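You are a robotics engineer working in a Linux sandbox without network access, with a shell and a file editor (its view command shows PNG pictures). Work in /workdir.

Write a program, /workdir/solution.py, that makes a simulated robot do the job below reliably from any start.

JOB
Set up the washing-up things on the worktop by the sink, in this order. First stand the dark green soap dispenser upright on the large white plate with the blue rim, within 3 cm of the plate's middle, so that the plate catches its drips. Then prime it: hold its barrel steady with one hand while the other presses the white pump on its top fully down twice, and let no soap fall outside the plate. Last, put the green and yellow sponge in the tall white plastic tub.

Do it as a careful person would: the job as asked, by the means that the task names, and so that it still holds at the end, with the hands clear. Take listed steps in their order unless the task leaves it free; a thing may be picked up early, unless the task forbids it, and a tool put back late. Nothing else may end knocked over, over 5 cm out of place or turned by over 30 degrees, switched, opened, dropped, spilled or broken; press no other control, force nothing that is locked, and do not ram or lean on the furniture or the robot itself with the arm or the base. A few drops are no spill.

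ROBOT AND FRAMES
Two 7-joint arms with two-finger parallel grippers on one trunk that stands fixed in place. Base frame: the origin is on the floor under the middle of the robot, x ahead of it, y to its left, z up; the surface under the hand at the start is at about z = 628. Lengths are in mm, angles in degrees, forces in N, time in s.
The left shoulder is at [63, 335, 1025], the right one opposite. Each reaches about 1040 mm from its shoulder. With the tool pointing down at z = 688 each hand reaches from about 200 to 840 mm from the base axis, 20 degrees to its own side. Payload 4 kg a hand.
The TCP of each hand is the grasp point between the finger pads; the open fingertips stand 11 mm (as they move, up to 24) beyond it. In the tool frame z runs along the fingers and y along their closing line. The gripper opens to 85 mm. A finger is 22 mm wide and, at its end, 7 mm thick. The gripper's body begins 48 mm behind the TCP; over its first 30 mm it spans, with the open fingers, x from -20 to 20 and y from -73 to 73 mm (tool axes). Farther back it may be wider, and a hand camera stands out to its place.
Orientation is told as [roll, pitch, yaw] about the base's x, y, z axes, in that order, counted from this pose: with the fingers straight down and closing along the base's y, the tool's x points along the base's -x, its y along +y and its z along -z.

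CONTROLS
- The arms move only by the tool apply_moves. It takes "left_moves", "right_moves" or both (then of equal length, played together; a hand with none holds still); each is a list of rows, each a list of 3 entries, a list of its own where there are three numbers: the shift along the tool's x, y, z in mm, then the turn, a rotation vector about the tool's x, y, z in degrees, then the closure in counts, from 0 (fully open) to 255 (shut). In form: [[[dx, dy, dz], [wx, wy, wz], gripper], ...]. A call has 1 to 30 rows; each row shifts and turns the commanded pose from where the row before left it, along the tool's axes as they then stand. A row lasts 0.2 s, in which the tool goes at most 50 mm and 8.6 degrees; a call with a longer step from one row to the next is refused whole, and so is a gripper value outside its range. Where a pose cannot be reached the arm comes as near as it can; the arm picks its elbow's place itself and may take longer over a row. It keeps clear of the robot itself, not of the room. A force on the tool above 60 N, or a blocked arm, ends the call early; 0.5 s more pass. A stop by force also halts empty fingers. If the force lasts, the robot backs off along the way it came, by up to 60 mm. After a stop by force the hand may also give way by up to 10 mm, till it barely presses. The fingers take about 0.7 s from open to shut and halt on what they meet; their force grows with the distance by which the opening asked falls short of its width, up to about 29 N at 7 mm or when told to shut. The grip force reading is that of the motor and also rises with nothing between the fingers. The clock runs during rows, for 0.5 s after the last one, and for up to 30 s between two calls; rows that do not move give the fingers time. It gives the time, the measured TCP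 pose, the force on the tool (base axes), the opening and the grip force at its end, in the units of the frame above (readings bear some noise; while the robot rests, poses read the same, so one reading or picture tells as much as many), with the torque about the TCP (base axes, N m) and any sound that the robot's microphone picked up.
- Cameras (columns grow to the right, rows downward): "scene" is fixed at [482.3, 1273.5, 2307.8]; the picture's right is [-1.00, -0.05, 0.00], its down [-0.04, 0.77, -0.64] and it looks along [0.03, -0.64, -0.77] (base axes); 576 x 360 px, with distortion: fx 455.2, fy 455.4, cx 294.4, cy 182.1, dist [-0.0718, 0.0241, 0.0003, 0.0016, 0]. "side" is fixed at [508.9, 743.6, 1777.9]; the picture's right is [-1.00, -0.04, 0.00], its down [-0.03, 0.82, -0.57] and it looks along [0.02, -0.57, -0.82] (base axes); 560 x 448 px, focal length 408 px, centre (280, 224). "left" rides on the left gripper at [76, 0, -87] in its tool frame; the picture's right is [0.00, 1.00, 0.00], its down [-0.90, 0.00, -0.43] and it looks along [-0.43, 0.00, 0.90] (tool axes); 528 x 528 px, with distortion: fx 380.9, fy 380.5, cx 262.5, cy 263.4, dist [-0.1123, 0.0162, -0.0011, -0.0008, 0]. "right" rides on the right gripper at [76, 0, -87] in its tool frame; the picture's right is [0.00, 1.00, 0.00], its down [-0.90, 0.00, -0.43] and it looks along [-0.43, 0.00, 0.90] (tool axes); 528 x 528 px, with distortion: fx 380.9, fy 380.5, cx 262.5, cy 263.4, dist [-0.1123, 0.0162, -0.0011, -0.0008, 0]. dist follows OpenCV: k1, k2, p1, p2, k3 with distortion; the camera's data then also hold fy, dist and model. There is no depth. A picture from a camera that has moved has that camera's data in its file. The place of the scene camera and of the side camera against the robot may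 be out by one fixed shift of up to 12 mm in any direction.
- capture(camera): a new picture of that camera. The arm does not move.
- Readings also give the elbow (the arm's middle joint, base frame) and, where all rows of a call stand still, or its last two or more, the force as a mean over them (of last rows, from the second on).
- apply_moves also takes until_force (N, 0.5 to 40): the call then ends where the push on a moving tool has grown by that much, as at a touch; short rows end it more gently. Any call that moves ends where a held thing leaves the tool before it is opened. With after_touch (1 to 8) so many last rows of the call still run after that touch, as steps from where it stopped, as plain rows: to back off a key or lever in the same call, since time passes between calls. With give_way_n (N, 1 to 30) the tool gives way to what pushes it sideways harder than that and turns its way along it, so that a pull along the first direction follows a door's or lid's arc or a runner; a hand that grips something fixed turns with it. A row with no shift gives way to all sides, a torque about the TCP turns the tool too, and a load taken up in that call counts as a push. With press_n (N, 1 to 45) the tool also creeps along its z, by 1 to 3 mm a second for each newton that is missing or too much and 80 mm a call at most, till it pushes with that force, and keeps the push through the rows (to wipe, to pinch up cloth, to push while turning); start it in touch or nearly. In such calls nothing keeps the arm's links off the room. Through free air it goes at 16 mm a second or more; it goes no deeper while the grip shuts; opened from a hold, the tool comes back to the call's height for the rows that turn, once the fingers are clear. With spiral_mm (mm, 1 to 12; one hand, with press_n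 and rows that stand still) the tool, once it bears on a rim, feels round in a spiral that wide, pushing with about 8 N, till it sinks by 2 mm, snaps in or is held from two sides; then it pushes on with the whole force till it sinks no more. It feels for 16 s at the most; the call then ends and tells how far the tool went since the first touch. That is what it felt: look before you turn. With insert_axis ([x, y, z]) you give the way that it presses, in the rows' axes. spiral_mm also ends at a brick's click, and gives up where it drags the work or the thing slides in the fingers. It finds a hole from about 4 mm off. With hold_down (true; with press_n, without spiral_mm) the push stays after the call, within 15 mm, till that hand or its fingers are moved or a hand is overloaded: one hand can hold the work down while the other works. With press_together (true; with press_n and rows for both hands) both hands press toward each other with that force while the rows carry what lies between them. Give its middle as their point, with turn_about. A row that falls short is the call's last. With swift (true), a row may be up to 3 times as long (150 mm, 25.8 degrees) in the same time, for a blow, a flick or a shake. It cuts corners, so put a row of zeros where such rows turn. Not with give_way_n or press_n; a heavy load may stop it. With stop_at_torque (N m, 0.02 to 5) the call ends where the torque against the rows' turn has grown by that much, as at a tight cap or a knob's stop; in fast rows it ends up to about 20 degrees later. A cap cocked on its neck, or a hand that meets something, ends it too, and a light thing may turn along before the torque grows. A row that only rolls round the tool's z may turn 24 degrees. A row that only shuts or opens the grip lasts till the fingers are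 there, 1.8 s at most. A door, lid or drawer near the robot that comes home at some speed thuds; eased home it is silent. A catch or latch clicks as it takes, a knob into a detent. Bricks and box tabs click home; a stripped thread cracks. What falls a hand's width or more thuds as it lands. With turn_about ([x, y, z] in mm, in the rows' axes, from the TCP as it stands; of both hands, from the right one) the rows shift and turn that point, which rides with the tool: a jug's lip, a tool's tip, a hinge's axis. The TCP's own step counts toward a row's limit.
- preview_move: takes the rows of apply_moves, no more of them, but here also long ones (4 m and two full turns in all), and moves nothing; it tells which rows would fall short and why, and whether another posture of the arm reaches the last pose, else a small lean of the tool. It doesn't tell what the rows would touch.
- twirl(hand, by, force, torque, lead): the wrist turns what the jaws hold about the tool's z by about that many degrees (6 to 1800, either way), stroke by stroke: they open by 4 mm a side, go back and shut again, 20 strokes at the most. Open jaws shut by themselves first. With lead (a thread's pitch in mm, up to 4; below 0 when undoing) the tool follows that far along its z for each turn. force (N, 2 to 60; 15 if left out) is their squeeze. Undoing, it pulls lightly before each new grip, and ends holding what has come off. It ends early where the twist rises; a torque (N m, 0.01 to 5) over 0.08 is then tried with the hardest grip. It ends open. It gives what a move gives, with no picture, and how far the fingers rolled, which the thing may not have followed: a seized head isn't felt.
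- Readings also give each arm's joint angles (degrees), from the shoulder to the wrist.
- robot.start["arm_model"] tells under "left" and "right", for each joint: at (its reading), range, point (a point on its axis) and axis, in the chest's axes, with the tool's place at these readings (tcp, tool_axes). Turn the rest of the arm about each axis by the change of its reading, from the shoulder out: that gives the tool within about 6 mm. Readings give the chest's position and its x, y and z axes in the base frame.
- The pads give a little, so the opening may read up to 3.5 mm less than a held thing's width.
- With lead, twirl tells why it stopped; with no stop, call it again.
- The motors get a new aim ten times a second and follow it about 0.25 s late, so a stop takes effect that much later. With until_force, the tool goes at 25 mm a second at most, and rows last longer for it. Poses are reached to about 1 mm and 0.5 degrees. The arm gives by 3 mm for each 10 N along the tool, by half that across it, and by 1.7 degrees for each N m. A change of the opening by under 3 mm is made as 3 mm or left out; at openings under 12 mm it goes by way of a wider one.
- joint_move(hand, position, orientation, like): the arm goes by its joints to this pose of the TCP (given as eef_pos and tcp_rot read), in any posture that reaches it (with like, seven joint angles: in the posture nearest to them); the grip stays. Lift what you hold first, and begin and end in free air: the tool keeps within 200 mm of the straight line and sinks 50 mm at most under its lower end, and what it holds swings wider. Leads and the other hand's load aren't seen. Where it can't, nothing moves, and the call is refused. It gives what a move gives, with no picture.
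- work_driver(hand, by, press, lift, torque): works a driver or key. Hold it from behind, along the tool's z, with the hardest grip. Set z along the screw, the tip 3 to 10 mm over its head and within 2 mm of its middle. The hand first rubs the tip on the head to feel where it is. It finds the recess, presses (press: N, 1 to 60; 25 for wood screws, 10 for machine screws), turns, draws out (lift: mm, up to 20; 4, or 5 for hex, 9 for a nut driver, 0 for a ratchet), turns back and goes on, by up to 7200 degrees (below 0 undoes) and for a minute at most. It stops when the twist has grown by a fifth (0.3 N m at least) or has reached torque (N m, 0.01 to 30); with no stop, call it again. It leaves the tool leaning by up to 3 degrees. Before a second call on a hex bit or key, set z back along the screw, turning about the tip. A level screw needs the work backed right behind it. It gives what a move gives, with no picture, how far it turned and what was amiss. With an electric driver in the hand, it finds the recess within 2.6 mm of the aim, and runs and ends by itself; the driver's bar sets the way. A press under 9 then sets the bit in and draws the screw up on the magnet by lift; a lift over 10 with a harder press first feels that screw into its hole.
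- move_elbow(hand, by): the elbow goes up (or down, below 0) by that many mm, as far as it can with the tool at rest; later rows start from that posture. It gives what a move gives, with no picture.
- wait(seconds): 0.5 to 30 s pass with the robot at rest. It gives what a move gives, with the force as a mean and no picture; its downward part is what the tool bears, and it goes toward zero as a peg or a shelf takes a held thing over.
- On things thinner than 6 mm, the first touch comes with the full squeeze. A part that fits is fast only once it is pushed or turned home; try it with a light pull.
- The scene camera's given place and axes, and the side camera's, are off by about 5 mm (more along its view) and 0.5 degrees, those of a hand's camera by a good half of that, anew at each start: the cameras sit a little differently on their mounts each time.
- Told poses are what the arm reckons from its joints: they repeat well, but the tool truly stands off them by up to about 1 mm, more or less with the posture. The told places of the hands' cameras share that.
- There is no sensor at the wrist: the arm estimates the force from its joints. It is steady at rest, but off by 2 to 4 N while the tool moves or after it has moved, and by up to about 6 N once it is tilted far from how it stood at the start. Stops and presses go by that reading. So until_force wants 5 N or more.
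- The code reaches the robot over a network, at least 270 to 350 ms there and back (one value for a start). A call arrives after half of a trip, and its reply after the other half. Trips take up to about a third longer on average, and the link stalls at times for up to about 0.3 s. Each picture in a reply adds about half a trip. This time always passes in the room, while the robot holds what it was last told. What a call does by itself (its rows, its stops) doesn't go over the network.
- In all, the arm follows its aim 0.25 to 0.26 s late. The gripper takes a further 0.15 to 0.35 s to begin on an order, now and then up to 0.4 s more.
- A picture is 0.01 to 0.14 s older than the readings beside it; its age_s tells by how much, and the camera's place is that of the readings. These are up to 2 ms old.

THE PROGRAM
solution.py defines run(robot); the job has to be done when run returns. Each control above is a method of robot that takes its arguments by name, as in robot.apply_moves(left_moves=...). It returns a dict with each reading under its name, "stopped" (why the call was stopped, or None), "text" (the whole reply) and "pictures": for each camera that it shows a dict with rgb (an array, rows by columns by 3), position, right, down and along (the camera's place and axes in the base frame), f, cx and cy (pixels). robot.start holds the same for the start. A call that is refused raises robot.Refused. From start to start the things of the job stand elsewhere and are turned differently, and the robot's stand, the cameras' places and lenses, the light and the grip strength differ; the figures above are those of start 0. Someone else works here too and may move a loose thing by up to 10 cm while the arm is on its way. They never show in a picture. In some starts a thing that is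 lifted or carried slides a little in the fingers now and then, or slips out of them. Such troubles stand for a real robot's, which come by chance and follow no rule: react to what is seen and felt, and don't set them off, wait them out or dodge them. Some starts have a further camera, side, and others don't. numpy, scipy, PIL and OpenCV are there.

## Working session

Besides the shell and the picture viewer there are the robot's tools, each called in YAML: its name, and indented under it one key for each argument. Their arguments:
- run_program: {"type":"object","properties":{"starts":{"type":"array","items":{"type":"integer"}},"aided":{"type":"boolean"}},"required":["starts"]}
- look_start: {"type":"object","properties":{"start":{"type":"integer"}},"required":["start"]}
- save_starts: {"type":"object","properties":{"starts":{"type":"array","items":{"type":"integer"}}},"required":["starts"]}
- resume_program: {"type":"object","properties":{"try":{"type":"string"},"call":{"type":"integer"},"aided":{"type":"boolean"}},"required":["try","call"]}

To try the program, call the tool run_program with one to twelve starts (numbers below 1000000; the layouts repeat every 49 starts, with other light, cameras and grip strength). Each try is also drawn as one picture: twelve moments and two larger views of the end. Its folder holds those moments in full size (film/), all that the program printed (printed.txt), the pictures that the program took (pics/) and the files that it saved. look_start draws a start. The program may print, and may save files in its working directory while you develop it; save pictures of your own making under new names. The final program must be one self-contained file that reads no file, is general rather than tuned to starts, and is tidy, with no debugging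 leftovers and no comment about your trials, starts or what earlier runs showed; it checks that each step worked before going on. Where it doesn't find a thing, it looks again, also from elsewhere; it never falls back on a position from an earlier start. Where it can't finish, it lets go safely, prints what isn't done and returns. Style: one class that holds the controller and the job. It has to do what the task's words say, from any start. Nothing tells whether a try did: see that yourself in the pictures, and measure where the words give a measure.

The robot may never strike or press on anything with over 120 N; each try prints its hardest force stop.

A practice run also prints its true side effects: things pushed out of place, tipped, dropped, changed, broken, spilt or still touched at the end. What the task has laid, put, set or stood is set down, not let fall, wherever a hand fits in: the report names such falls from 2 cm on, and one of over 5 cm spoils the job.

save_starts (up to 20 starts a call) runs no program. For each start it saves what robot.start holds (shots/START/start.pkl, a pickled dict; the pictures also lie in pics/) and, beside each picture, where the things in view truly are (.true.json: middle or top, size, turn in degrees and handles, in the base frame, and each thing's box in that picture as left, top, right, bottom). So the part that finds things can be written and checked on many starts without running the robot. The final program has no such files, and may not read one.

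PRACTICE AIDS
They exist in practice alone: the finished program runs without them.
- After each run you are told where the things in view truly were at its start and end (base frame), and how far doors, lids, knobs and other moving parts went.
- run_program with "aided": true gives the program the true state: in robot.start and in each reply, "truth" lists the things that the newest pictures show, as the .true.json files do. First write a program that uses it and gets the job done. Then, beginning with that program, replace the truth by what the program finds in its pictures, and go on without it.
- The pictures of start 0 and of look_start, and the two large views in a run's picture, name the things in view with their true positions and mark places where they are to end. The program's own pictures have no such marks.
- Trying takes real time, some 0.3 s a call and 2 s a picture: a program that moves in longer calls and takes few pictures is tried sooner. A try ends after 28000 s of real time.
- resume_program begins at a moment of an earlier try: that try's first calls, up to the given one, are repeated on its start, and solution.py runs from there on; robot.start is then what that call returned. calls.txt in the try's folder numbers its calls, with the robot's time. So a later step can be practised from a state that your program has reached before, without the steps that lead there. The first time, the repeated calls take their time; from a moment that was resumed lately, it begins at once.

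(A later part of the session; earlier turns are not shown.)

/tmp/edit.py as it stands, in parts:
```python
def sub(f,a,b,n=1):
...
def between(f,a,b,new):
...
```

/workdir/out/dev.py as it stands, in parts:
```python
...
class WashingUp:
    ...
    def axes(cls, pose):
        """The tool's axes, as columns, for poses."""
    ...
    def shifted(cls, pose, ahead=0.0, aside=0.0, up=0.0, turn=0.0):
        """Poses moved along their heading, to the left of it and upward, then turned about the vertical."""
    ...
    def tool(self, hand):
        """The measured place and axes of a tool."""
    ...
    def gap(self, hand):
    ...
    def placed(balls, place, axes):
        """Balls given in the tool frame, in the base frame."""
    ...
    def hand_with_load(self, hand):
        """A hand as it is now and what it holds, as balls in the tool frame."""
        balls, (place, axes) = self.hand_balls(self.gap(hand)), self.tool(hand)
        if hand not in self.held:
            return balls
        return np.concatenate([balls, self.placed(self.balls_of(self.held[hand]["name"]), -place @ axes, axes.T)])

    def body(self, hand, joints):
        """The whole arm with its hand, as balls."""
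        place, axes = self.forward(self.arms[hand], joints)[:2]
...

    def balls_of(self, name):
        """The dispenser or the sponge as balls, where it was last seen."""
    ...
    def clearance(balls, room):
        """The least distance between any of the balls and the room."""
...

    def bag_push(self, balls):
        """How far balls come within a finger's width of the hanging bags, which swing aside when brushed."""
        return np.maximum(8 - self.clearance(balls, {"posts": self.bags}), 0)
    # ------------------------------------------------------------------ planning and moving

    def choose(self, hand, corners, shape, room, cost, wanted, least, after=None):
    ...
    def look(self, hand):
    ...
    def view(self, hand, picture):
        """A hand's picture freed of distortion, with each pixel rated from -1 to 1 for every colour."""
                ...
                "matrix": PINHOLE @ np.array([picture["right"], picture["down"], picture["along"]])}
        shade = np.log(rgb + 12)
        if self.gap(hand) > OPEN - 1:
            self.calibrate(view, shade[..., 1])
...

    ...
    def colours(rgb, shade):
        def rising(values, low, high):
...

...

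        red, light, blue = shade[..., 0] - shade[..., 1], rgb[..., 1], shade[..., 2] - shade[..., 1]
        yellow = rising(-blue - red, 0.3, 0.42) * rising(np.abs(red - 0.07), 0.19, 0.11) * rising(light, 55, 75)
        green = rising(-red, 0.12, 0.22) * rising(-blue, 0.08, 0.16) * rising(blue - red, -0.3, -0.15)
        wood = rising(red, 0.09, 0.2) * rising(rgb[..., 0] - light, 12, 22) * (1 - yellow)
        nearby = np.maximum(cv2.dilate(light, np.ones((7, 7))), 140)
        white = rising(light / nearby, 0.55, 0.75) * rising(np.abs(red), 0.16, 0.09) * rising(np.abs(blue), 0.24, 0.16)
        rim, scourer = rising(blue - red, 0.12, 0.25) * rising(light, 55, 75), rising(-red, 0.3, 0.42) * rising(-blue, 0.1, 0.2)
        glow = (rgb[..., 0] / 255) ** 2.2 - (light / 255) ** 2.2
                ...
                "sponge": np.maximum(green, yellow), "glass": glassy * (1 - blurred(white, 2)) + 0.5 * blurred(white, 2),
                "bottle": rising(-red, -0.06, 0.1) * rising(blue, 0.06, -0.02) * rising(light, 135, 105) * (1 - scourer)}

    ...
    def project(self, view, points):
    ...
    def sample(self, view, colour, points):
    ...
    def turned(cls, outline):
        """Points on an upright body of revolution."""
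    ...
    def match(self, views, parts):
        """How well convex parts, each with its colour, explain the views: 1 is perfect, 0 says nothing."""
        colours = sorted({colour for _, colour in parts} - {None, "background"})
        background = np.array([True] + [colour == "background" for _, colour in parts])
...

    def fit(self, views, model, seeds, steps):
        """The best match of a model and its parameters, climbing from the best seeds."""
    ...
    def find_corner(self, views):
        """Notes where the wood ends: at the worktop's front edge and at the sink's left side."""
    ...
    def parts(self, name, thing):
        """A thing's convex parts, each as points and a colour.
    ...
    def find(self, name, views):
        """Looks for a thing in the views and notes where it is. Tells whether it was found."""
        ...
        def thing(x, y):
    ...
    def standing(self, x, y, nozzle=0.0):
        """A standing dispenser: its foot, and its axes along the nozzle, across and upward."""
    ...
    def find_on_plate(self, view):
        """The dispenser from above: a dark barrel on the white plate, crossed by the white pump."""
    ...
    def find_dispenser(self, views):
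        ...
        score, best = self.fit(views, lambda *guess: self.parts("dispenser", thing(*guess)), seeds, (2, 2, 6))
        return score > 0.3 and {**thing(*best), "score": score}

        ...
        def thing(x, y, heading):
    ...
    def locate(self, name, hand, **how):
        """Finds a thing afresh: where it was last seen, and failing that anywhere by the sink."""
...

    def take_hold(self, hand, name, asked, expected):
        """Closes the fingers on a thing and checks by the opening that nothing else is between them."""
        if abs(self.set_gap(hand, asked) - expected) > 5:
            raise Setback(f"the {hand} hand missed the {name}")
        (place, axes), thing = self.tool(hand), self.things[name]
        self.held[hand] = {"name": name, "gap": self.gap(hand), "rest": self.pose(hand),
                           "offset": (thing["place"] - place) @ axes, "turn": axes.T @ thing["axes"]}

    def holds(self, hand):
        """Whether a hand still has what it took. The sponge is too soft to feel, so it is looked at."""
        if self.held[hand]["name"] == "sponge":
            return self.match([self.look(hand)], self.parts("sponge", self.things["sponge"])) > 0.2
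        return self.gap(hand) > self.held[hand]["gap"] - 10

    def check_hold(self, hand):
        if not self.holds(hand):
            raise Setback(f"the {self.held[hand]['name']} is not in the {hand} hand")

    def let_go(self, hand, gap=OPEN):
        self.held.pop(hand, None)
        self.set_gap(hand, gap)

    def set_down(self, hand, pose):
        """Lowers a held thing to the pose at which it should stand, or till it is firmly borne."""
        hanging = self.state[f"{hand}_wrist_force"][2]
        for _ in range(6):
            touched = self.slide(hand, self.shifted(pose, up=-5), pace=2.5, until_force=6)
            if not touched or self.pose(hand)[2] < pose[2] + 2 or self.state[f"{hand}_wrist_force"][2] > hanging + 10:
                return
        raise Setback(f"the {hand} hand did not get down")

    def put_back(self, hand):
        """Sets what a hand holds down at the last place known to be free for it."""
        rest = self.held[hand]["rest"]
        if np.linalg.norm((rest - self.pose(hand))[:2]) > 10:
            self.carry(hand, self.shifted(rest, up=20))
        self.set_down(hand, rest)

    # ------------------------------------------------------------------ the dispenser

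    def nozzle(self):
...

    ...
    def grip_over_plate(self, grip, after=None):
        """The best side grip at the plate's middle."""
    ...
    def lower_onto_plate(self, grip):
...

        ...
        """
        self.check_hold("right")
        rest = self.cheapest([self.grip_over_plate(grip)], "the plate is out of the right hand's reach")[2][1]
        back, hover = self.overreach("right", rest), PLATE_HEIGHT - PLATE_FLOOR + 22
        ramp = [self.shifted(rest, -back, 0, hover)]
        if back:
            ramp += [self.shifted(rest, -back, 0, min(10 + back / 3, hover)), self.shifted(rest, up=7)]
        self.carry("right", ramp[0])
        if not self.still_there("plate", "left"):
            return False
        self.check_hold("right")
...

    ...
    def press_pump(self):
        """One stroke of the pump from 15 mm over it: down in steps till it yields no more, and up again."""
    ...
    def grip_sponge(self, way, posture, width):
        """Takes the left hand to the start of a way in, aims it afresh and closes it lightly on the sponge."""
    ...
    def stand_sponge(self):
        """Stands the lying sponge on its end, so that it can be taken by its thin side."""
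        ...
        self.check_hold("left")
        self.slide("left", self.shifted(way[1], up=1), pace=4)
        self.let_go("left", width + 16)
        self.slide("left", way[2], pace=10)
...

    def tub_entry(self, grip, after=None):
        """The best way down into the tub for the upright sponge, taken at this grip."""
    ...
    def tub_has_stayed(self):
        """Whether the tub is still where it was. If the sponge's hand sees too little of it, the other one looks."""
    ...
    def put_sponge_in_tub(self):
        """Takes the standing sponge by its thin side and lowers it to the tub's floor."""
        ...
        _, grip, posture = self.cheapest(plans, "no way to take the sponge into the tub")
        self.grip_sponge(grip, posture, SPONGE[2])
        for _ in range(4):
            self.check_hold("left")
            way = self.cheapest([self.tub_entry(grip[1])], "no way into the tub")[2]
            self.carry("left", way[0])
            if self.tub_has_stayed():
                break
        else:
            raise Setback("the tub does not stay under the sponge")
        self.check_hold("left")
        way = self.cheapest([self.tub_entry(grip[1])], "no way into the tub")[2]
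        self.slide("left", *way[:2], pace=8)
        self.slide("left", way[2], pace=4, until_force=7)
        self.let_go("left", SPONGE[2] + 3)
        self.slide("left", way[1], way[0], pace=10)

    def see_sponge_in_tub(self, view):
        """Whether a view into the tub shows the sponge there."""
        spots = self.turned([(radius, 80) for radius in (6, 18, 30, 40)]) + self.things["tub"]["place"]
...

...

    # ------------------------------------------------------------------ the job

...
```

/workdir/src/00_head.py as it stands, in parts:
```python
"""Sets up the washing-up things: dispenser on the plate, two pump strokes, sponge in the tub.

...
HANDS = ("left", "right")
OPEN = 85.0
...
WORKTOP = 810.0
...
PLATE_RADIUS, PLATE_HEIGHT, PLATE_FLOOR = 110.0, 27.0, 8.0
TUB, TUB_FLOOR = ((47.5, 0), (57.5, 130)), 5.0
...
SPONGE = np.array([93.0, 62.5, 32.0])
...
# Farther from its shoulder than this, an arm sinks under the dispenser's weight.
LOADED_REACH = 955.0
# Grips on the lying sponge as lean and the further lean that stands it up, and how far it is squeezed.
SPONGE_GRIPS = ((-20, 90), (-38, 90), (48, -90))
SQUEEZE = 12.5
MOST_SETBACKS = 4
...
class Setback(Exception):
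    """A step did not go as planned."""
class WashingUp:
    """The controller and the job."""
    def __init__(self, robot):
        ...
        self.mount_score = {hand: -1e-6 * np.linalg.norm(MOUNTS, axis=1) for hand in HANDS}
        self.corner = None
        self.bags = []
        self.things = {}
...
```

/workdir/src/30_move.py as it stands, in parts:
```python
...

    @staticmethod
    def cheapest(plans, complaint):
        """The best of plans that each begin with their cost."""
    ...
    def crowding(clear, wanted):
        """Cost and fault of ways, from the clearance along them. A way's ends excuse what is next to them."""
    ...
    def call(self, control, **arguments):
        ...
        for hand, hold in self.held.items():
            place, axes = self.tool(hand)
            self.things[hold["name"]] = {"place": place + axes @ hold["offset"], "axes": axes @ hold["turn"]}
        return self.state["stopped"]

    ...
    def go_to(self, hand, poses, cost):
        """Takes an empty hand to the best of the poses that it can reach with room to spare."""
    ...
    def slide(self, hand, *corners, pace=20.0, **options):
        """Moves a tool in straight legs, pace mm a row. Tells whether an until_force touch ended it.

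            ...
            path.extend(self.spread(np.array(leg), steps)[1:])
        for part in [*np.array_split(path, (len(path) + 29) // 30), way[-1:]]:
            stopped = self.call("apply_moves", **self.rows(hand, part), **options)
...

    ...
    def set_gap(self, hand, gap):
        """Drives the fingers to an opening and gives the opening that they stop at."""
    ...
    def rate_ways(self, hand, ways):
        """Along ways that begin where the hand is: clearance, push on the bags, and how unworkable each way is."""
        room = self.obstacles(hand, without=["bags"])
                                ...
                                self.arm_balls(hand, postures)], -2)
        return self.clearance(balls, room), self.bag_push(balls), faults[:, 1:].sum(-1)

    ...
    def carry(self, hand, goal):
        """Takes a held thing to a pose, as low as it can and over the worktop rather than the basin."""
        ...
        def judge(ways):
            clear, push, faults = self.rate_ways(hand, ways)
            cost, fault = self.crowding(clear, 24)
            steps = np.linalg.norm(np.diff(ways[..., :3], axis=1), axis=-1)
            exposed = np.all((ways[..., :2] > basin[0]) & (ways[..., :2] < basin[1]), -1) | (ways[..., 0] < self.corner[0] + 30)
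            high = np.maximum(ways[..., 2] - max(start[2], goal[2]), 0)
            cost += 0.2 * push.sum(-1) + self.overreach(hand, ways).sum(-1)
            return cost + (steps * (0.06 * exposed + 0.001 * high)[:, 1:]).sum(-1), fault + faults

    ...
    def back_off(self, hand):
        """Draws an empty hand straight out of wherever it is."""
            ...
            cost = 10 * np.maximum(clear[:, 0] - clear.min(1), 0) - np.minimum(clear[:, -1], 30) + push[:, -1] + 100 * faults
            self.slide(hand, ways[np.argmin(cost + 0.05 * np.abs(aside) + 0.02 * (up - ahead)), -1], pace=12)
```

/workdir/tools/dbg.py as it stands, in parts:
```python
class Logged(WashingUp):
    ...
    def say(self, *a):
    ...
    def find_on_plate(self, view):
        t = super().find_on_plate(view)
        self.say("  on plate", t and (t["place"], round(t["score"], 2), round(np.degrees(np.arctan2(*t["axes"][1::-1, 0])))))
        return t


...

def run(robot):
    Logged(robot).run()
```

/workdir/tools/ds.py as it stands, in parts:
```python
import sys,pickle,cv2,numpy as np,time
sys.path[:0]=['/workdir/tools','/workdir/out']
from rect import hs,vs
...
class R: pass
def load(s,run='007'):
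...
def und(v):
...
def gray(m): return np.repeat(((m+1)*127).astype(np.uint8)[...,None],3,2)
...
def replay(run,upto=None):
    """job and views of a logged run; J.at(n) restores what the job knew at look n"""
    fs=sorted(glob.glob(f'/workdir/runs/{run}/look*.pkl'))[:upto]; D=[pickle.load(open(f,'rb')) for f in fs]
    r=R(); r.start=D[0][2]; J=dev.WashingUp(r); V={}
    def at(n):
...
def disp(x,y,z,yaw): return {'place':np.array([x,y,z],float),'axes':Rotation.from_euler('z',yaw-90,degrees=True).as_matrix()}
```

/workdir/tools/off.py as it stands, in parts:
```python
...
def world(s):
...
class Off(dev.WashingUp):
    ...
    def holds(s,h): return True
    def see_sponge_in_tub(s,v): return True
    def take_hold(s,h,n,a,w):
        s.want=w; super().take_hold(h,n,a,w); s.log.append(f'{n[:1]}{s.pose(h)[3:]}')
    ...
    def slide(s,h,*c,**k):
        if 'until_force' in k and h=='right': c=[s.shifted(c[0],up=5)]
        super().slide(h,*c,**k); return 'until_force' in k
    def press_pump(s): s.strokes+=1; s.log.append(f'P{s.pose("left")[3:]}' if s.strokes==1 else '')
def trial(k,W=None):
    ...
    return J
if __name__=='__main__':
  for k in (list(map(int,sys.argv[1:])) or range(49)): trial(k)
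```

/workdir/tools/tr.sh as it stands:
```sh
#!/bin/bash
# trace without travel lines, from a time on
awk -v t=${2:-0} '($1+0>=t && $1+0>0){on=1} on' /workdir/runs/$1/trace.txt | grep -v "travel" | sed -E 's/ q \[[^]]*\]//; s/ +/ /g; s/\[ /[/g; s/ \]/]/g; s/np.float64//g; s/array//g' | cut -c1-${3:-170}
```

View /workdir/out/a.png

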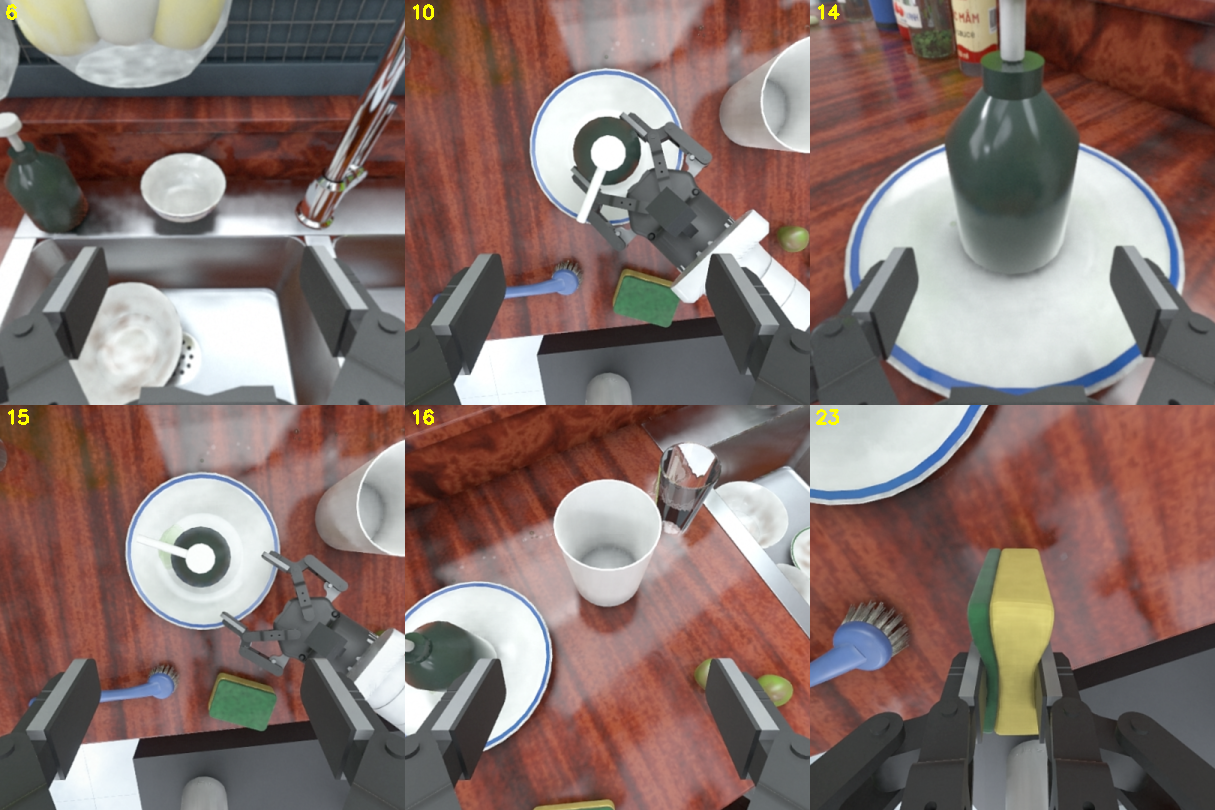

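View /workdir/runs/013_start60/film.png

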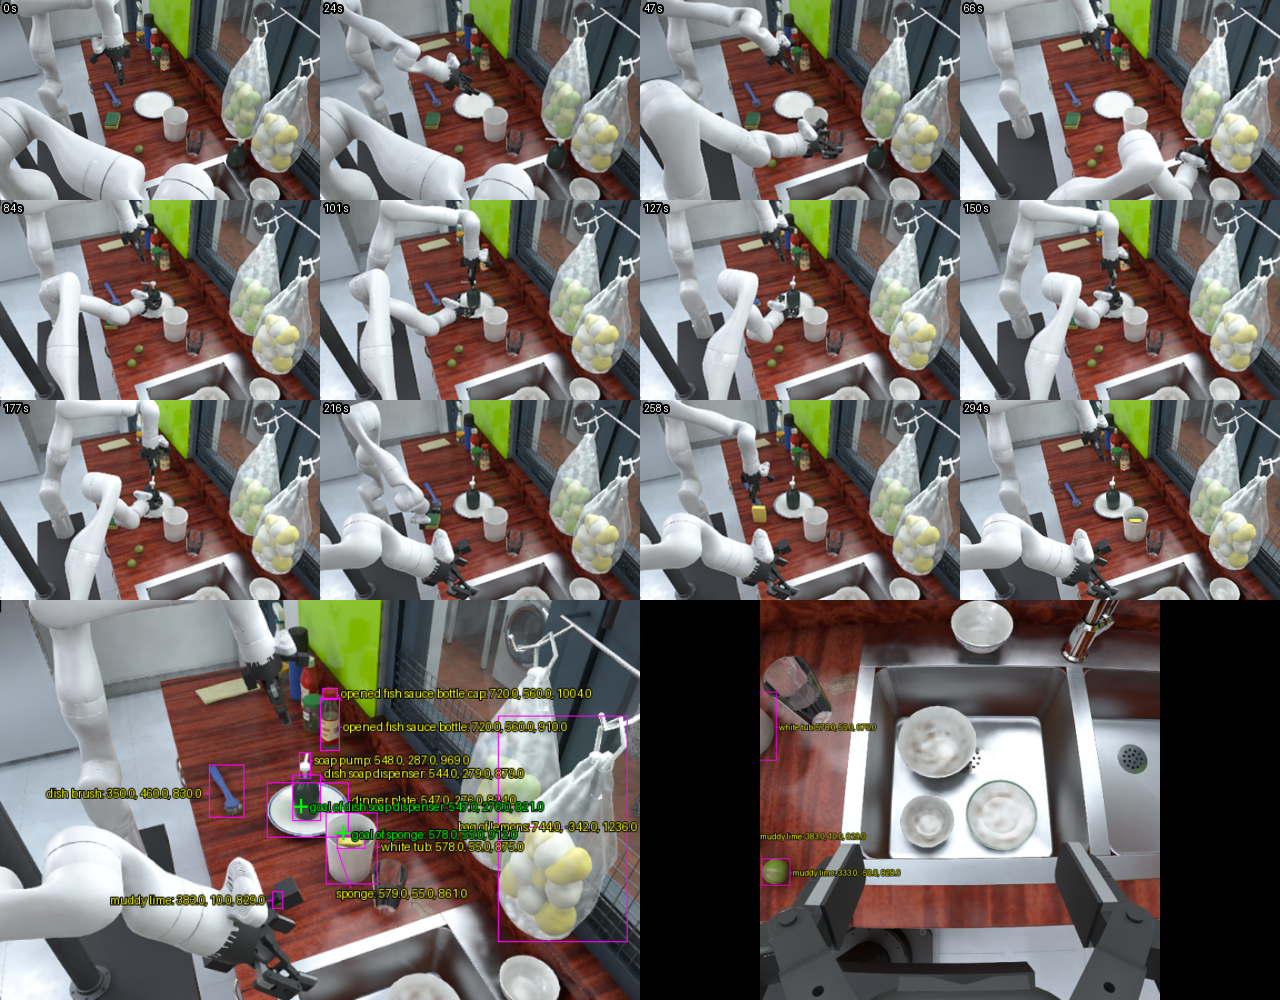

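```bash
cd /workdir && cat > /tmp/a.py <<'EOF'
import sys; sys.path.insert(0,'/workdir/tools')
from ds import *
J,V=replay('013_start60',10)
a=[und(V[n])[30:230,180:480] for n in (8,10)]
J,V=replay('013_start53',16); J.at(16)
v=V[16]
t=disp(536.5,439.5,818,-161+360)
def model(*guess):
    return [(points, "background" if colour == "white" else "dark") for points, colour in J.parts("dispenser", J.standing(*guess))]
middle = J.things["plate"]["place"][:2]
seeds = J.seeds([v], "dark", (middle - 45, middle + 45), 810 + 80, 40)
s,best = J.fit([v], lambda x, y: model(x, y)[:-1], seeds, (6, 6)); print(s,best,len(seeds))
print(J.fit([v], model, [(*best, nozzle) for nozzle in range(-180, 180, 6)], (2, 2, 6)))
b=[und(v)[130:330,150:450],gray(v['dark'])[130:330,150:450]]
cv2.imwrite('/workdir/out/a.png',cv2.resize(np.vstack([np.hstack(a),np.hstack(b)]),None,fx=2,fy=2,interpolation=cv2.INTER_CUBIC))
EOF
python /tmp/a.py
```

```text
0.4536388369174156 [533.7 441.6] 3
(np.float64(0.4862802291642583), array([533.8, 441.8,  97.4]))
```

View /workdir/out/a.png

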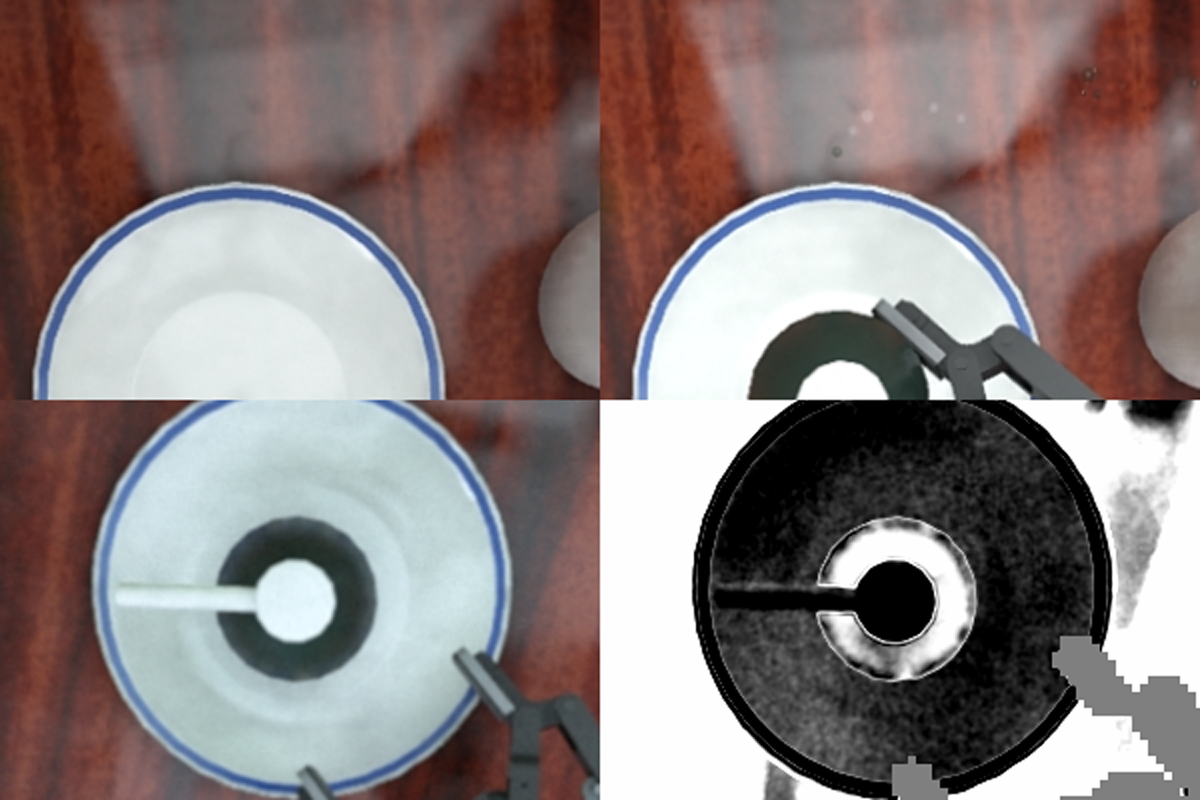

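```bash
cd /workdir && cat > /tmp/a.py <<'EOF'
import sys; sys.path.insert(0,'/workdir/tools')
from ds import *
np.set_printoptions(precision=2,suppress=True,linewidth=170)
def est(rgb):
    rgb=cv2.GaussianBlur(rgb.astype(np.float32),(0,0),1.5)[::3,::3].reshape(-1,3); s=np.log(rgb+12); c=s[:,[0,2]]-s[:,1:2]
    ok=(rgb.max(1)<250)&(rgb[:,1]>130)&(np.abs(c).max(1)<0.22)
    return c[ok]
for run in sorted(glob.glob('/workdir/runs/01[013]_start*')):
    fs=sorted(glob.glob(run+'/look*.pkl'))
    if len(fs)<9: continue
    D=[pickle.load(open(f,'rb')) for f in fs]
    out=[]
    for h in ('left','right'):
        P=[d[1]['rgb'] for d in D if d[0]==h]
        E=[est(p) for p in P]; m=np.array([np.median(e,0) for e in E if len(e)>200])
        out.append(f"{h[0]} first {m[0]} first3 {np.median(np.concatenate(E[:3]),0)} sd {m.std(0)}")
    # plate colour
    n=[i for i,d in enumerate(D) if d[0]=='left' and 'plate' in d[3]][0]
    r=R(); r.start=D[0][2]; J=dev.WashingUp(r); J.state=D[n][2]; v=J.view('left',D[n][1]); v['pic']=D[n][1]
    sp=J.project(v,D[n][3]['plate']['place']+J.turned([(20,8),(60,12),(80,18)])).astype(int).clip(0,599)
    px=und(v)[sp[:,1],sp[:,0],::-1].astype(float); s=np.log(np.median(px,0)+12)
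    print(run[-9:],'plate',int(np.median(px[:,1])),s[[0,2]]-s[1],' | '.join(out))
EOF
python /tmp/a.py
```

```text
10_start0 plate 65 [-0.03 -0.02] l first [-0.01  0.01] first3 [-0.01 -0.  ] sd [0.01 0.01] | r first [-0.04  0.03] first3 [-0.04  0.  ] sd [0.   0.01]
0_start12 plate 69 [-0.04  0.04] l first [-0.04  0.07] first3 [-0.04  0.05] sd [0.08 0.02] | r first [-0.08  0.1 ] first3 [-0.06  0.05] sd [0.01 0.03]
10_start8 plate 48 [-0.03 -0.01] l first [-0.02  0.01] first3 [-0.02 -0.01] sd [0.02 0.01] | r first [-0.    0.05] first3 [-0.    0.01] sd [0.   0.03]
_start107 plate 254 [0. 0.] l first [-0.01  0.02] first3 [-0.02  0.01] sd [0.01 0.02] | r first [-0.06  0.06] first3 [-0.06  0.05] sd [0.01 0.02]
_start113 plate 255 [-0.01 -0.  ] l first [-0.05  0.01] first3 [-0.04  0.01] sd [0.02 0.03] | r first [-0.06  0.03] first3 [-0.06  0.02] sd [0.01 0.01]
_start119 plate 235 [-0.02 -0.03] l first [-0.02  0.  ] first3 [-0.03  0.  ] sd [0.   0.02] | r first [-0.05  0.03] first3 [-0.05  0.02] sd [0.01 0.02]
_start135 plate 245 [-0.08  0.03] l first [-0.09  0.1 ] first3 [-0.09  0.08] sd [0.02 0.02] | r first [-0.04  0.07] first3 [-0.03  0.02] sd [0.01 0.02]
_start144 plate 237 [-0.05  0.  ] l first [-0.05  0.  ] first3 [-0.05  0.01] sd [0.01 0.01] | r first [ 0.02 -0.  ] first3 [ 0.02 -0.02] sd [0.01 0.01]
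_start147 plate 255 [-0.   -0.01] l first [-0.02  0.03] first3 [-0.01  0.  ] sd [0.01 0.02] | r first [-0.03  0.04] first3 [-0.03  0.  ] sd [0.01 0.02]
_start137 plate 239 [-0.03 -0.01] l first [-0.03  0.03] first3 [-0.03  0.02] sd [0.06 0.01] | r first [0.01 0.02] first3 [ 0.03 -0.  ] sd [0.01 0.02]
_start141 plate 215 [ 0.04 -0.06] l first [ 0.03 -0.02] first3 [ 0.03 -0.03] sd [0.03 0.02] | r first [-0.08  0.06] first3 [-0.08  0.03] sd [0.   0.02]
_start168 plate 219 [-0.03 -0.01] l first [-0.04  0.04] first3 [-0.04  0.02] sd [0.04 0.02] | r first [-0.06  0.06] first3 [-0.06  0.02] sd [0.01 0.01]
_start184 plate 251 [-0.05 -0.01] l first [-0.06  0.04] first3 [-0.06  0.03] sd [0.03 0.01] | r first [-0.05  0.01] first3 [-0.05 -0.  ] sd [0.01 0.01]
_start193 plate 241 [ 0.   -0.03] l first [ 0.01 -0.03] first3 [ 0.   -0.02] sd [0.01 0.01] | r first [-0.06  0.09] first3 [-0.04  0.03] sd [0.01 0.02]
3_start52 plate 243 [-0.06  0.  ] l first [-0.06  0.04] first3 [-0.06  0.02] sd [0.01 0.02] | r first [-0.02  0.02] first3 [-0.02 -0.02] sd [0.01 0.01]
3_start53 plate 255 [-0.05  0.  ] l first [-0.1   0.06] first3 [-0.09  0.03] sd [0.01 0.01] | r first [-0.08  0.05] first3 [-0.07  0.02] sd [0.01 0.02]
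3_start55 plate 234 [ 0.02 -0.02] l first [0.01 0.01] first3 [ 0.01 -0.02] sd [0.01 0.02] | r first [-0.04  0.03] first3 [-0.04  0.01] sd [0.01 0.02]
3_start56 plate 231 [-0.05 -0.02] l first [-0.04  0.  ] first3 [-0.05  0.01] sd [0.01 0.01] | r first [-0.03  0.  ] first3 [-0.03 -0.02] sd [0.01 0.01]
3_start60 plate 225 [-0.03 -0.  ] l first [-0.03  0.01] first3 [-0.03  0.  ] sd [0.01 0.02] | r first [-0.04  0.04] first3 [-0.03  0.  ] sd [0.   0.02]
```

```bash
cd /workdir && for r in runs/01[013]_start*; do echo -n "$(basename $r) held: "; grep -E "(stand_sponge|put_sponge_in_tub)/(grip_sponge/slide|carry)|grip_sponge/take_hold" $r/trace.txt | sed -E 's/.* g ([0-9.]+) ([0-9.]+) q.*/\1:\2/' | tr '\n' ' '; echo; done | cut -c1-200; grep -h "set_gap" runs/01[013]_start*/trace.txt | grep -v take_hold | sed -E 's/.* g ([0-9.]+) ([0-9.]+) q.*/\1 \2/' | awk '$1>5{if($2>m)m=$2}END{print "max empty",m}'
```

```text
010_start0 held: 82.4:0.1 50.0:6.6 50.4:4.6 50.4:4.5 50.4:4.5 
010_start12 held: 82.4:0.1 49.6:5.8 49.3:5.0 49.3:4.4 52.5:0.1 19.5:9.7 20.3:8.8 20.3:9.6 
010_start8 held: 82.2:0.0 49.3:6.3 48.6:5.2 48.6:4.7 52.1:0.1 20.6:9.0 20.6:9.8 20.6:9.4 
011_start107 held: 85.0:0.0 50.8:5.7 51.1:3.7 51.1:4.4 51.1:4.9 52.6:0.0 21.2:4.8 21.2:5.1 21.2:5.5 21.2:5.2 
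011_start113 held: 82.4:0.0 51.1:5.7 50.8:5.2 50.8:5.0 50.8:5.0 52.4:0.2 20.8:5.2 20.8:5.2 20.8:5.6 20.8:5.3 
011_start119 held: 
011_start135 held: 
011_start144 held: 84.7:0.1 52.1:5.8 51.4:5.0 51.4:4.7 52.5:0.1 21.3:4.9 21.3:5.0 21.3:5.0 21.3:5.0 21.3:5.1 21.3:4.9 21.3:5.0 52.5:0.1 21.3:5.5 21.3:5.2 21.3:5.2 21.3:5.2 21.3:5.1 21.3:5.4 21.3:5.5 5
011_start147 held: 84.8:0.1 50.0:6.0 49.6:4.8 49.6:5.3 49.6:4.6 52.5:0.1 20.4:6.0 20.4:5.9 20.4:5.3 
013_start137 held: 82.3:0.1 52.1:5.0 51.6:4.4 51.6:4.9 51.6:4.9 52.3:0.0 21.6:5.6 21.6:5.7 21.6:5.6 
013_start141 held: 84.8:0.0 51.7:5.7 51.2:4.7 51.2:4.6 51.2:4.2 52.5:0.0 20.8:5.0 20.8:5.1 20.8:5.2 
013_start168 held: 84.8:0.0 52.4:5.2 52.0:4.5 52.0:4.2 52.0:0.1 22.0:5.0 22.0:4.9 22.0:4.8 
013_start184 held: 84.7:0.0 52.5:5.3 51.9:4.4 51.9:4.4 51.9:0.0 21.2:5.1 21.2:4.5 21.2:4.3 
013_start193 held: 
013_start52 held: 
013_start53 held: 
013_start55 held: 82.3:0.0 50.9:5.6 50.4:4.8 50.4:4.6 50.4:4.5 52.3:0.0 20.9:5.3 20.9:5.4 20.9:6.0 
013_start56 held: 82.5:0.0 51.2:5.6 51.2:5.0 51.2:5.0 51.9:0.0 21.6:4.8 21.6:4.2 21.6:4.6 21.6:4.7 
013_start60 held: 82.5:0.1 50.7:5.3 50.4:4.2 50.4:4.6 52.5:0.1 20.7:5.5 20.7:5.5 20.7:6.3 
max empty 0.3
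```

```bash
cd /workdir && cat > tools/reg.py <<'EOF'
"""replays the finds of logged runs with the present code and compares"""
import sys,re; sys.path.insert(0,'/workdir/tools')
from ds import *
from collections import defaultdict
def one(run):
    L=open(f'/workdir/runs/{run}/trace.txt').read().splitlines()
    fs=sorted(glob.glob(f'/workdir/runs/{run}/look*.pkl')); D=[pickle.load(open(f,'rb')) for f in fs]
    r=R(); r.start=D[0][2]; J=dev.WashingUp(r); V=[]; out=[]; survey=True
    for l in L:
        if l.startswith('look'):
            n=int(l.split()[1]); h,pic,st,things,corner,_,held,m=D[n-1]
            if things and 'plate' in things and n>7: survey=False
            J.state=st; J.things=dict(things); J.corner=corner; V.append(J.view(h,pic))
            if not survey: V=V[-1:]
            first=True
        elif l.startswith('  find') or l.startswith('  on plate'):
            if survey and first: J.find_corner(V); first=False
            num=[float(x) for x in re.findall(r'-?\d+\.?\d*',l.replace('float64',''))]
            if l.startswith('  find'):
                name=l.split()[1]; was='True' in l; ok=J.find(name,V); t=J.things.get(name)
            else:
                name='onplate'; was=len(num)>2; t=J.find_on_plate(V[-1]); ok=bool(t)
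            out.append((run,n,name+'*'*survey,was,ok,num[3] if was else 0,t['score'] if ok else 0,np.linalg.norm(t['place'][:2]-num[:2]) if ok and was else 0))
    return out
if __name__=='__main__':
    from multiprocessing import Pool
    runs=[p.split('/')[-1] for a in sys.argv[1:] for p in sorted(glob.glob(f'/workdir/runs/{a}*'))]
    S=defaultdict(list)
    for out in Pool(2).imap(one,runs):
        for o in out:
            if o[3]!=o[4] or o[7]>3: print(o[:5],np.round(o[5:],2))
            if o[3] and o[4]: S[o[2]].append(o[5:])
    for k,v in S.items():
        v=np.array(v); print(k,len(v),'old min/med %.2f %.2f new %.2f %.2f shift %.1f'%(v[:,0].min(),np.median(v[:,0]),v[:,1].min(),np.median(v[:,1]),v[:,2].mean()))
EOF
cd tools && python - <<'EOF'
from edit import *
H='src/00_head.py'; K='src/20_room.py'; M='src/30_move.py'; S='src/40_see.py'; F='src/45_find.py'; J='src/50_job.py'
# white balance
sub(H,'''        self.corner = None
''','''        self.casts = {hand: [] for hand in HANDS}
        self.corner = None
''')
sub(S,'''        shade = np.log(rgb + 12)
''','''        rgb = self.balance(hand, rgb)
        shade = np.log(rgb + 12)
''')
sub(S,'''    @staticmethod
    def colours(rgb, shade):''','''    def balance(self, hand, rgb):
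        """A picture without its camera's colour cast, which is judged by all the bright, pale pixels seen so far."""
        pixels = rgb[::6, ::6].reshape(-1, 3) + 1
        ratios = pixels / pixels[:, 1:2]
        self.casts[hand].extend(ratios[(pixels.max(1) < 250) & (pixels[:, 1] > 130) & (np.abs(np.log(ratios)).max(1) < 0.22)])
        return rgb / np.median([np.ones(3), *self.casts[hand]], 0).astype(np.float32)

    @staticmethod
    def colours(rgb, shade):''')
sub(S,'rising(-blue - red, 0.3, 0.42) * rising(np.abs(red - 0.07), 0.19, 0.11)','rising(-blue - red, 0.28, 0.4) * rising(np.abs(red - 0.1), 0.19, 0.11)')
sub(S,'rising(-red, 0.12, 0.22) * rising(-blue, 0.08, 0.16) * rising(blue - red, -0.3, -0.15)','rising(-red, 0.09, 0.19) * rising(-blue, 0.09, 0.17) * rising(blue - red, -0.34, -0.19)')
sub(S,'rising(red, 0.09, 0.2) * rising(rgb[..., 0] - light, 12, 22)','rising(red, 0.12, 0.23) * rising(rgb[..., 0] - light, 14, 24)')
sub(S,'rising(blue - red, 0.12, 0.25) * rising(light, 55, 75), rising(-red, 0.3, 0.42) * rising(-blue, 0.1, 0.2)','rising(blue - red, 0.1, 0.22) * rising(light, 55, 75), rising(-red, 0.27, 0.39) * rising(-blue, 0.11, 0.21)')
sub(S,'rising(-red, -0.06, 0.1) * rising(blue, 0.06, -0.02)','rising(-red, -0.09, 0.07) * rising(blue, 0.05, -0.03)')
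EOF
cd .. && tools/build.sh "" out/dev.py && time python tools/reg.py 011 013
```

```text
('013_start52', 24, 'dispenser', False, True) [0.  0.3 0. ]
('013_start52', 25, 'dispenser', False, True) [0.  0.4 0. ]
('013_start52', 31, 'dispenser', True, False) [0.3 0.  0. ]
('013_start53', 16, 'onplate', False, True) [0.  0.7 0. ]
('013_start53', 17, 'onplate', False, True) [0.  0.7 0. ]
('013_start53', 19, 'onplate', False, True) [0.  0.7 0. ]
('013_start53', 23, 'onplate', False, True) [0.  0.7 0. ]
('013_start53', 24, 'onplate', False, True) [0.  0.7 0. ]
('013_start53', 26, 'onplate', False, True) [0.  0.7 0. ]
('013_start53', 31, 'onplate', False, True) [0.  0.7 0. ]
plate* 16 old min/med 0.87 0.92 new 0.89 0.93 shift 0.2
dispenser* 16 old min/med 0.56 0.69 new 0.56 0.69 shift 0.3
tub* 16 old min/med 0.70 0.82 new 0.71 0.83 shift 0.4
sponge* 16 old min/med 0.72 0.88 new 0.72 0.87 shift 0.3
glass* 16 old min/med 0.40 0.46 new 0.40 0.46 shift 0.2
bowl* 16 old min/med 0.70 0.80 new 0.70 0.80 shift 0.4
plate 124 old min/med 0.59 0.91 new 0.60 0.92 shift 0.2
dispenser 50 old min/med 0.31 0.81 new 0.31 0.82 shift 0.5
onplate 40 old min/med 0.51 0.70 new 0.67 0.71 shift 0.4
tub 26 old min/med 0.60 0.78 new 0.61 0.77 shift 0.3
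sponge 51 old min/med 0.75 0.89 new 0.69 0.89 shift 0.3
real	1m24.457s
user	2m41.134s
sys	0m2.157s
```

```bash
cd /workdir/tools && python - <<'EOF'
from edit import *
H='src/00_head.py'; K='src/20_room.py'; M='src/30_move.py'; S='src/40_see.py'; F='src/45_find.py'; J='src/50_job.py'
sub(F,'return score > 0.3 and','return score > 0.47 and')
sub(H,'LOADED_REACH = 955.0\n','LOADED_REACH = 955.0\n# Room is left under a carried thing for it to slide this far in the fingers.\nSLIDE_ROOM = 10.0\n')
between(K,'        return np.concatenate([balls, self.placed(self.balls_of(self.held','    def body(','''        load = self.balls_of(self.held[hand]["name"])
        load = np.concatenate([load, load[load[:, 2] <= np.median(load[:, 2])] - (0, 0, SLIDE_ROOM, 0)])
        return np.concatenate([balls, self.placed(load, -place @ axes, axes.T)])

''')
between(K,'    def bag_push(',None,'''    def bag_push(self, balls):
        """How far balls come within a finger's width of the hanging bags, which swing aside when brushed."""
        return np.maximum(8 - self.clearance(balls, {"posts": self.bags}), 0)

''')
sub(M,'''            place, axes = self.tool(hand)
            self.things[hold["name"]] = {"place": place + axes @ hold["offset"], "axes": axes @ hold["turn"]}
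''','''            self.things[hold["name"]] = self.in_hand(hand, hold["slip"])
''')
sub(M,'(len(path) + 29) // 30','(len(path) + 14) // 15')
sub(M,'''"""Along ways that begin where the hand is: clearance, push on the bags, and how unworkable each way is."""''','''"""Along ways that begin where the hand is: clearance from the room and from the bags, and how unworkable each is."""''')
sub(M,'self.bag_push(balls), faults[:, 1:].sum(-1)','self.clearance(balls, {"posts": self.bags}), faults[:, 1:].sum(-1)')
between(M,'''            clear, push, faults = self.rate_ways(hand, ways)
            cost, fault''','''            steps = np''','''            clear, spare, faults = self.rate_ways(hand, ways)
            cost, fault = np.add(self.crowding(clear, 22), self.crowding(spare, 30))
''')
sub(M,'cost += 0.2 * push.sum(-1) + self.overreach','cost += self.overreach')
between(M,'''        clear, push, faults = self.rate_ways(hand, ways)
        if clear''','''            self.slide(hand, ways[np''','''        clear, spare, faults = self.rate_ways(hand, ways)
        if clear[0, 0] < 20 or spare[0, 0] < 8:
            cost = 10 * np.maximum(clear[:, 0] - clear.min(1), 0) + 100 * faults
            cost -= np.minimum(clear[:, -1], 30) + np.minimum(spare[:, -1], 8)
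''')
between(J,'    def take_hold(','    # ------------------------------------------------------------------ the dispenser','''    def take_hold(self, hand, name, asked, expected):
        """Closes the fingers on a thing and checks by their opening and force that they have it."""
        self.set_gap(hand, asked)
        (place, axes), thing = self.tool(hand), self.things[name]
        self.held[hand] = {"name": name, "gap": expected, "rest": self.pose(hand), "slip": np.zeros(3),
                           "offset": (thing["place"] - place) @ axes, "turn": axes.T @ thing["axes"]}
        if abs(self.gap(hand) - expected) > 5 or not self.holds(hand):
            del self.held[hand]
            raise Setback(f"the {hand} hand missed the {name}")

    def holds(self, hand):
        return self.gap(hand) > self.held[hand]["gap"] - 12 and self.state[f"{hand}_grip_force"] > 1.5

    def in_hand(self, hand, slip):
        """Where a held thing is, after a slip along the tool's x and z and about its y."""
        hold, (place, axes) = self.held[hand], self.tool(hand)
        turn = axes @ Rotation.from_euler("y", slip[2], degrees=True).as_matrix()
        return {"place": place + axes @ (slip[0], 0, slip[1]) + turn @ hold["offset"], "axes": turn @ hold["turn"]}

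    def check_hold(self, hand):
        """Makes sure that a hand still has what it took, and sees how far that has slid in the fingers."""
        hold = self.held[hand]
        if not self.holds(hand):
            raise Setback(f"the {hold['name']} has slipped out of the {hand} hand")
        score, slip = self.fit([self.look(hand)], lambda *slip: self.parts(hold["name"], self.in_hand(hand, slip))[:5],
                               [hold["slip"]], (4, 4, 5))
        if score > 0.5:
            hold["slip"], self.things[hold["name"]] = slip, self.in_hand(hand, slip)

    def hang(self, hand):
        """How far a held thing reaches down below the TCP."""
        name = self.held[hand]["name"]
        return self.pose(hand)[2] - min(points[:, 2].min() for points, _ in self.parts(name, self.things[name]))

    def let_go(self, hand, gap=OPEN):
        self.held.pop(hand, None)
        self.set_gap(hand, gap)

    def set_down(self, hand, floor):
        """Lowers a held thing till its underside is at this height, or till it is twice felt to stand."""
        goal, height = self.pose(hand), np.inf
        goal[2] = floor + self.hang(hand)
        while self.slide(hand, goal, pace=2.5, until_force=6) and self.pose(hand)[2] < height - 1:
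            height = self.pose(hand)[2]

    def put_back(self, hand):
        """Sets what a hand holds down where it was taken from or, if it is nearly down already, on the spot."""
        rest, pose = self.held[hand]["rest"], self.pose(hand)
        if np.linalg.norm((rest - pose)[:2]) > 10 and pose[2] - self.hang(hand) > WORKTOP + PLATE_HEIGHT - 7:
            self.carry(hand, self.shifted(rest, up=24))
        self.set_down(hand, WORKTOP - 1)

''')
sub(J,'''        rest = self.cheapest([self.grip_over_plate(grip)], "the plate is out of the right hand's reach")[2][1]
''','''        plan = self.grip_over_plate((grip[0], self.hang("right"), 0))
        rest = self.cheapest([plan], "the plate is out of the right hand's reach")[2][1]
''')
sub(J,'''        if back:
            self.slide("right", *ramp[1:], pace=5)
        self.set_down("right", rest)
''','''        if back:
            slid = WORKTOP + PLATE_FLOOR + self.hang("right") - rest[2]
            self.slide("right", *self.shifted(ramp[1:], up=slid), pace=5)
        self.set_down("right", WORKTOP + PLATE_FLOOR - 5)
''')
sub(J,'''            self.check_hold("right")
            self.press_pump()''','''            if not self.holds("right"):
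                raise Setback("the right hand has lost the barrel")
            self.press_pump()''')
sub(J,'''        self.slide("left", self.shifted(way[1], up=1), pace=4)
        self.let_go("left", width + 16)''','''        self.set_down("left", WORKTOP)
        self.let_go("left", width + 16)''')
between(J,'''        self.grip_sponge(grip, posture, SPONGE[2])''','''        self.slide("left", *way[:2], pace=8)''','''        self.grip_sponge(grip, posture, SPONGE[2])
        self.check_hold("left")
        grip = self.pose("left")
        grip[2] = WORKTOP + self.hang("left")
        for _ in range(4):
            way = self.cheapest([self.tub_entry(grip)], "no way into the tub")[2]
            self.carry("left", way[0])
            self.check_hold("left")
            if self.tub_has_stayed():
                break
        else:
            raise Setback("the tub does not stay under the sponge")
''')
between(J,'    def see_sponge_in_tub(','    # ------------------------------------------------------------------ the job','''    def sponge_in_tub(self):
        """Whether the sponge was last at the tub and the left hand's last view shows it through the tub's mouth."""
        tub = self.things["tub"]["place"]
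        mouth = tub + self.turned([(radius, TUB[1][1]) for radius in (12, 26, 37, 46)])
        return ("sponge" in self.things and np.linalg.norm((self.things["sponge"]["place"] - tub)[:2]) < TUB[1][0]
                and np.mean(self.sample(self.last_view["left"], "sponge", mouth) > 0.3) > 0.04)

    def stow_sponge(self):
        """Stands the sponge up and puts it in the tub, looking afresh before each step."""
        self.go_to("right", np.array([[330, self.corner[1] - 150, 1100, 0, 50], [330, -335, 1150, 0, 40.0]]), np.array([0, 30]))
        for _ in range(6):
            self.locate("tub", "left", slant=25, distance=380)
            if not self.sponge_in_tub():
                self.locate("sponge", "left")
            if self.sponge_in_tub():
                self.stowed = True
                return
            if abs(self.things["sponge"]["axes"][2, 0]) > 0.9:
                self.put_sponge_in_tub()
            else:
                self.stand_sponge()
        raise Setback("the sponge did not get into the tub")

''')
sub(J,'''        self.slide("left", way[1], way[0], pace=10)
''','''        self.slide("left", way[1], way[0], pace=10)
        self.back_off("left")
        self.set_gap("left", OPEN)
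''')
between('tools/dbg.py','    def holds(self, hand):','def run(robot)','''    def check_hold(self, hand):
        super().check_hold(hand)
        h = self.held[hand]
        self.say("  slip", h["slip"], round(self.match([self.last_view[hand]], self.parts(h["name"], self.things[h["name"]])[:5]), 2), "hang", round(self.hang(hand), 1))


''')
sub('tools/off.py',"    def see_sponge_in_tub(s,v): return True\n","    def check_hold(s,h): pass\n    def sponge_in_tub(s): return np.linalg.norm((s.things['sponge']['place']-s.things['tub']['place'])[:2])<50\n")
sub('tools/off.py',"        if 'until_force' in k and h=='right': c=[s.shifted(c[0],up=5)]\n        super().slide(h,*c,**k); return 'until_force' in k","        if 'until_force' in k and h=='right': c=[s.shifted(c[0],up=5)]\n        super().slide(h,*c,**k); return False")
EOF
cd .. && tools/build.sh "" out/dev.py && python tools/off.py 46 11 3 21 && cat > /tmp/a.py <<'EOF'
import sys; sys.path.insert(0,'/workdir/tools')
from off import *
d=pickle.load(open('/workdir/runs/013_start193/look08.pkl','rb'))
print(d[4],{k:(v['place'],) for k,v in d[3].items()}, d[3]['dispenser']['axes'][:,0]*100)
W=world(46); print(W[0],{k:v['place'] for k,v in W[1].items()},W[1]['dispenser']['axes'][:,0]*100)
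trial(46,(d[4],d[3],W[2]))
EOF
python /tmp/a.py
```

```text
46 ok 91 7s d[-40 80] >[50 80]o0 d[-35  0] >[-120  0]o0 d[45 70] P[0 0] >[45 70]o0 s[-78 -20] >[-98 70]z2,d107 s[-8 -32] >[112 -32]z13,d464BAG17
11 ok 90 9s d[40 70] >[40 70]o0 d[-30  0] >[-115  0]o0 d[45 70] P[0 0] >[45 70]o0 s[-113 -38] >[-113  52]z2,d62 s[-23  0] >[-23  0]z9,d294
3 ok 78 7s d[35 70] >[40 70]o0 d[95 70] P[0 0] >[95 70]o0 s[-80 -38] >[-100  52]z2,d108 s[-10 12] >[-10 12]z9,d441
21 ok 74 7s d[10 70] >[45 70]o0 d[50 70] P[0 20] >[50 70]o0 s[84 48] >[84 -42]z2,d36 s[-6 22] >[-6 22]z9,d381Traceback (most recent call last):
  File "/tmp/a.py", line 4, in <module>
    print(d[4],{k:(v['place'],) for k,v in d[3].items()}, d[3]['dispenser']['axes'][:,0]*100)
                                                          ~~~~^^^^^^^^^^^^^
KeyError: 'dispenser'
```

```bash
cd /workdir && tools/tr.sh 013_start193 0 120 | head -30; python tools/lk.py 013_start193 3 0.7 6 7 8
```

```text
look 3 left
look 4 left
look 5 left
look 6 left
look 7 right
look 8 right
 find plate True [586.8 191.7 810.] 0.93 
 find dispenser True [775.5 -502.1 814.] 0.74 (52, ([0., 0., 1.]))
 find tub True [714.3 -90.4 810.] 0.7 
 find sponge True [294.5 84.9 826.] 0.84 (101, ([0., 0., 1.]))
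 find glass True [601.2 -78.9 810.] 0.41 
 find bowl True [767.3 -381.3 814.] 0.83 
look 9 left
 find plate True [586.1 191.8 810.] 0.96 
 on plate None
RECOVER no way to take the dispenser to the plate stand_dispenser/cheapest
55.0 recover/let_go/set_gap l [537.9 204.9 1146. -15.2 15.2] F [1.0, -1.4, -2.7] g 85.3 0.1 
56.1 recover/let_go/set_gap r [540.8 -183.9 1039.8 9.7 64.2] F [1.6, -2.3, 2.3] g 85.3 0.0 
look 10 left
 find plate True [586. 191.4 810.] 0.96 
 on plate None
look 11 right
 find dispenser True [776.4 -506.1 814.] 0.81 (55, ([0., 0., 1.]))
look 12 left
 find plate True [585.9 191.7 810.] 0.96 
 on plate None
RECOVER no way to take the dispenser to the plate stand_dispenser/cheapest
68.2 recover/let_go/set_gap l [536.4 205.3 1146.1 -15.2 15.2] F [1.2, -0.9, -1.1] g 85.3 0.0 
69.3 recover/let_go/set_gap r [628.1 -363.8 967. -43. 67.1] F [1.4, -2.1, -0.5] g 85.3 0.1 
look 13 left
```

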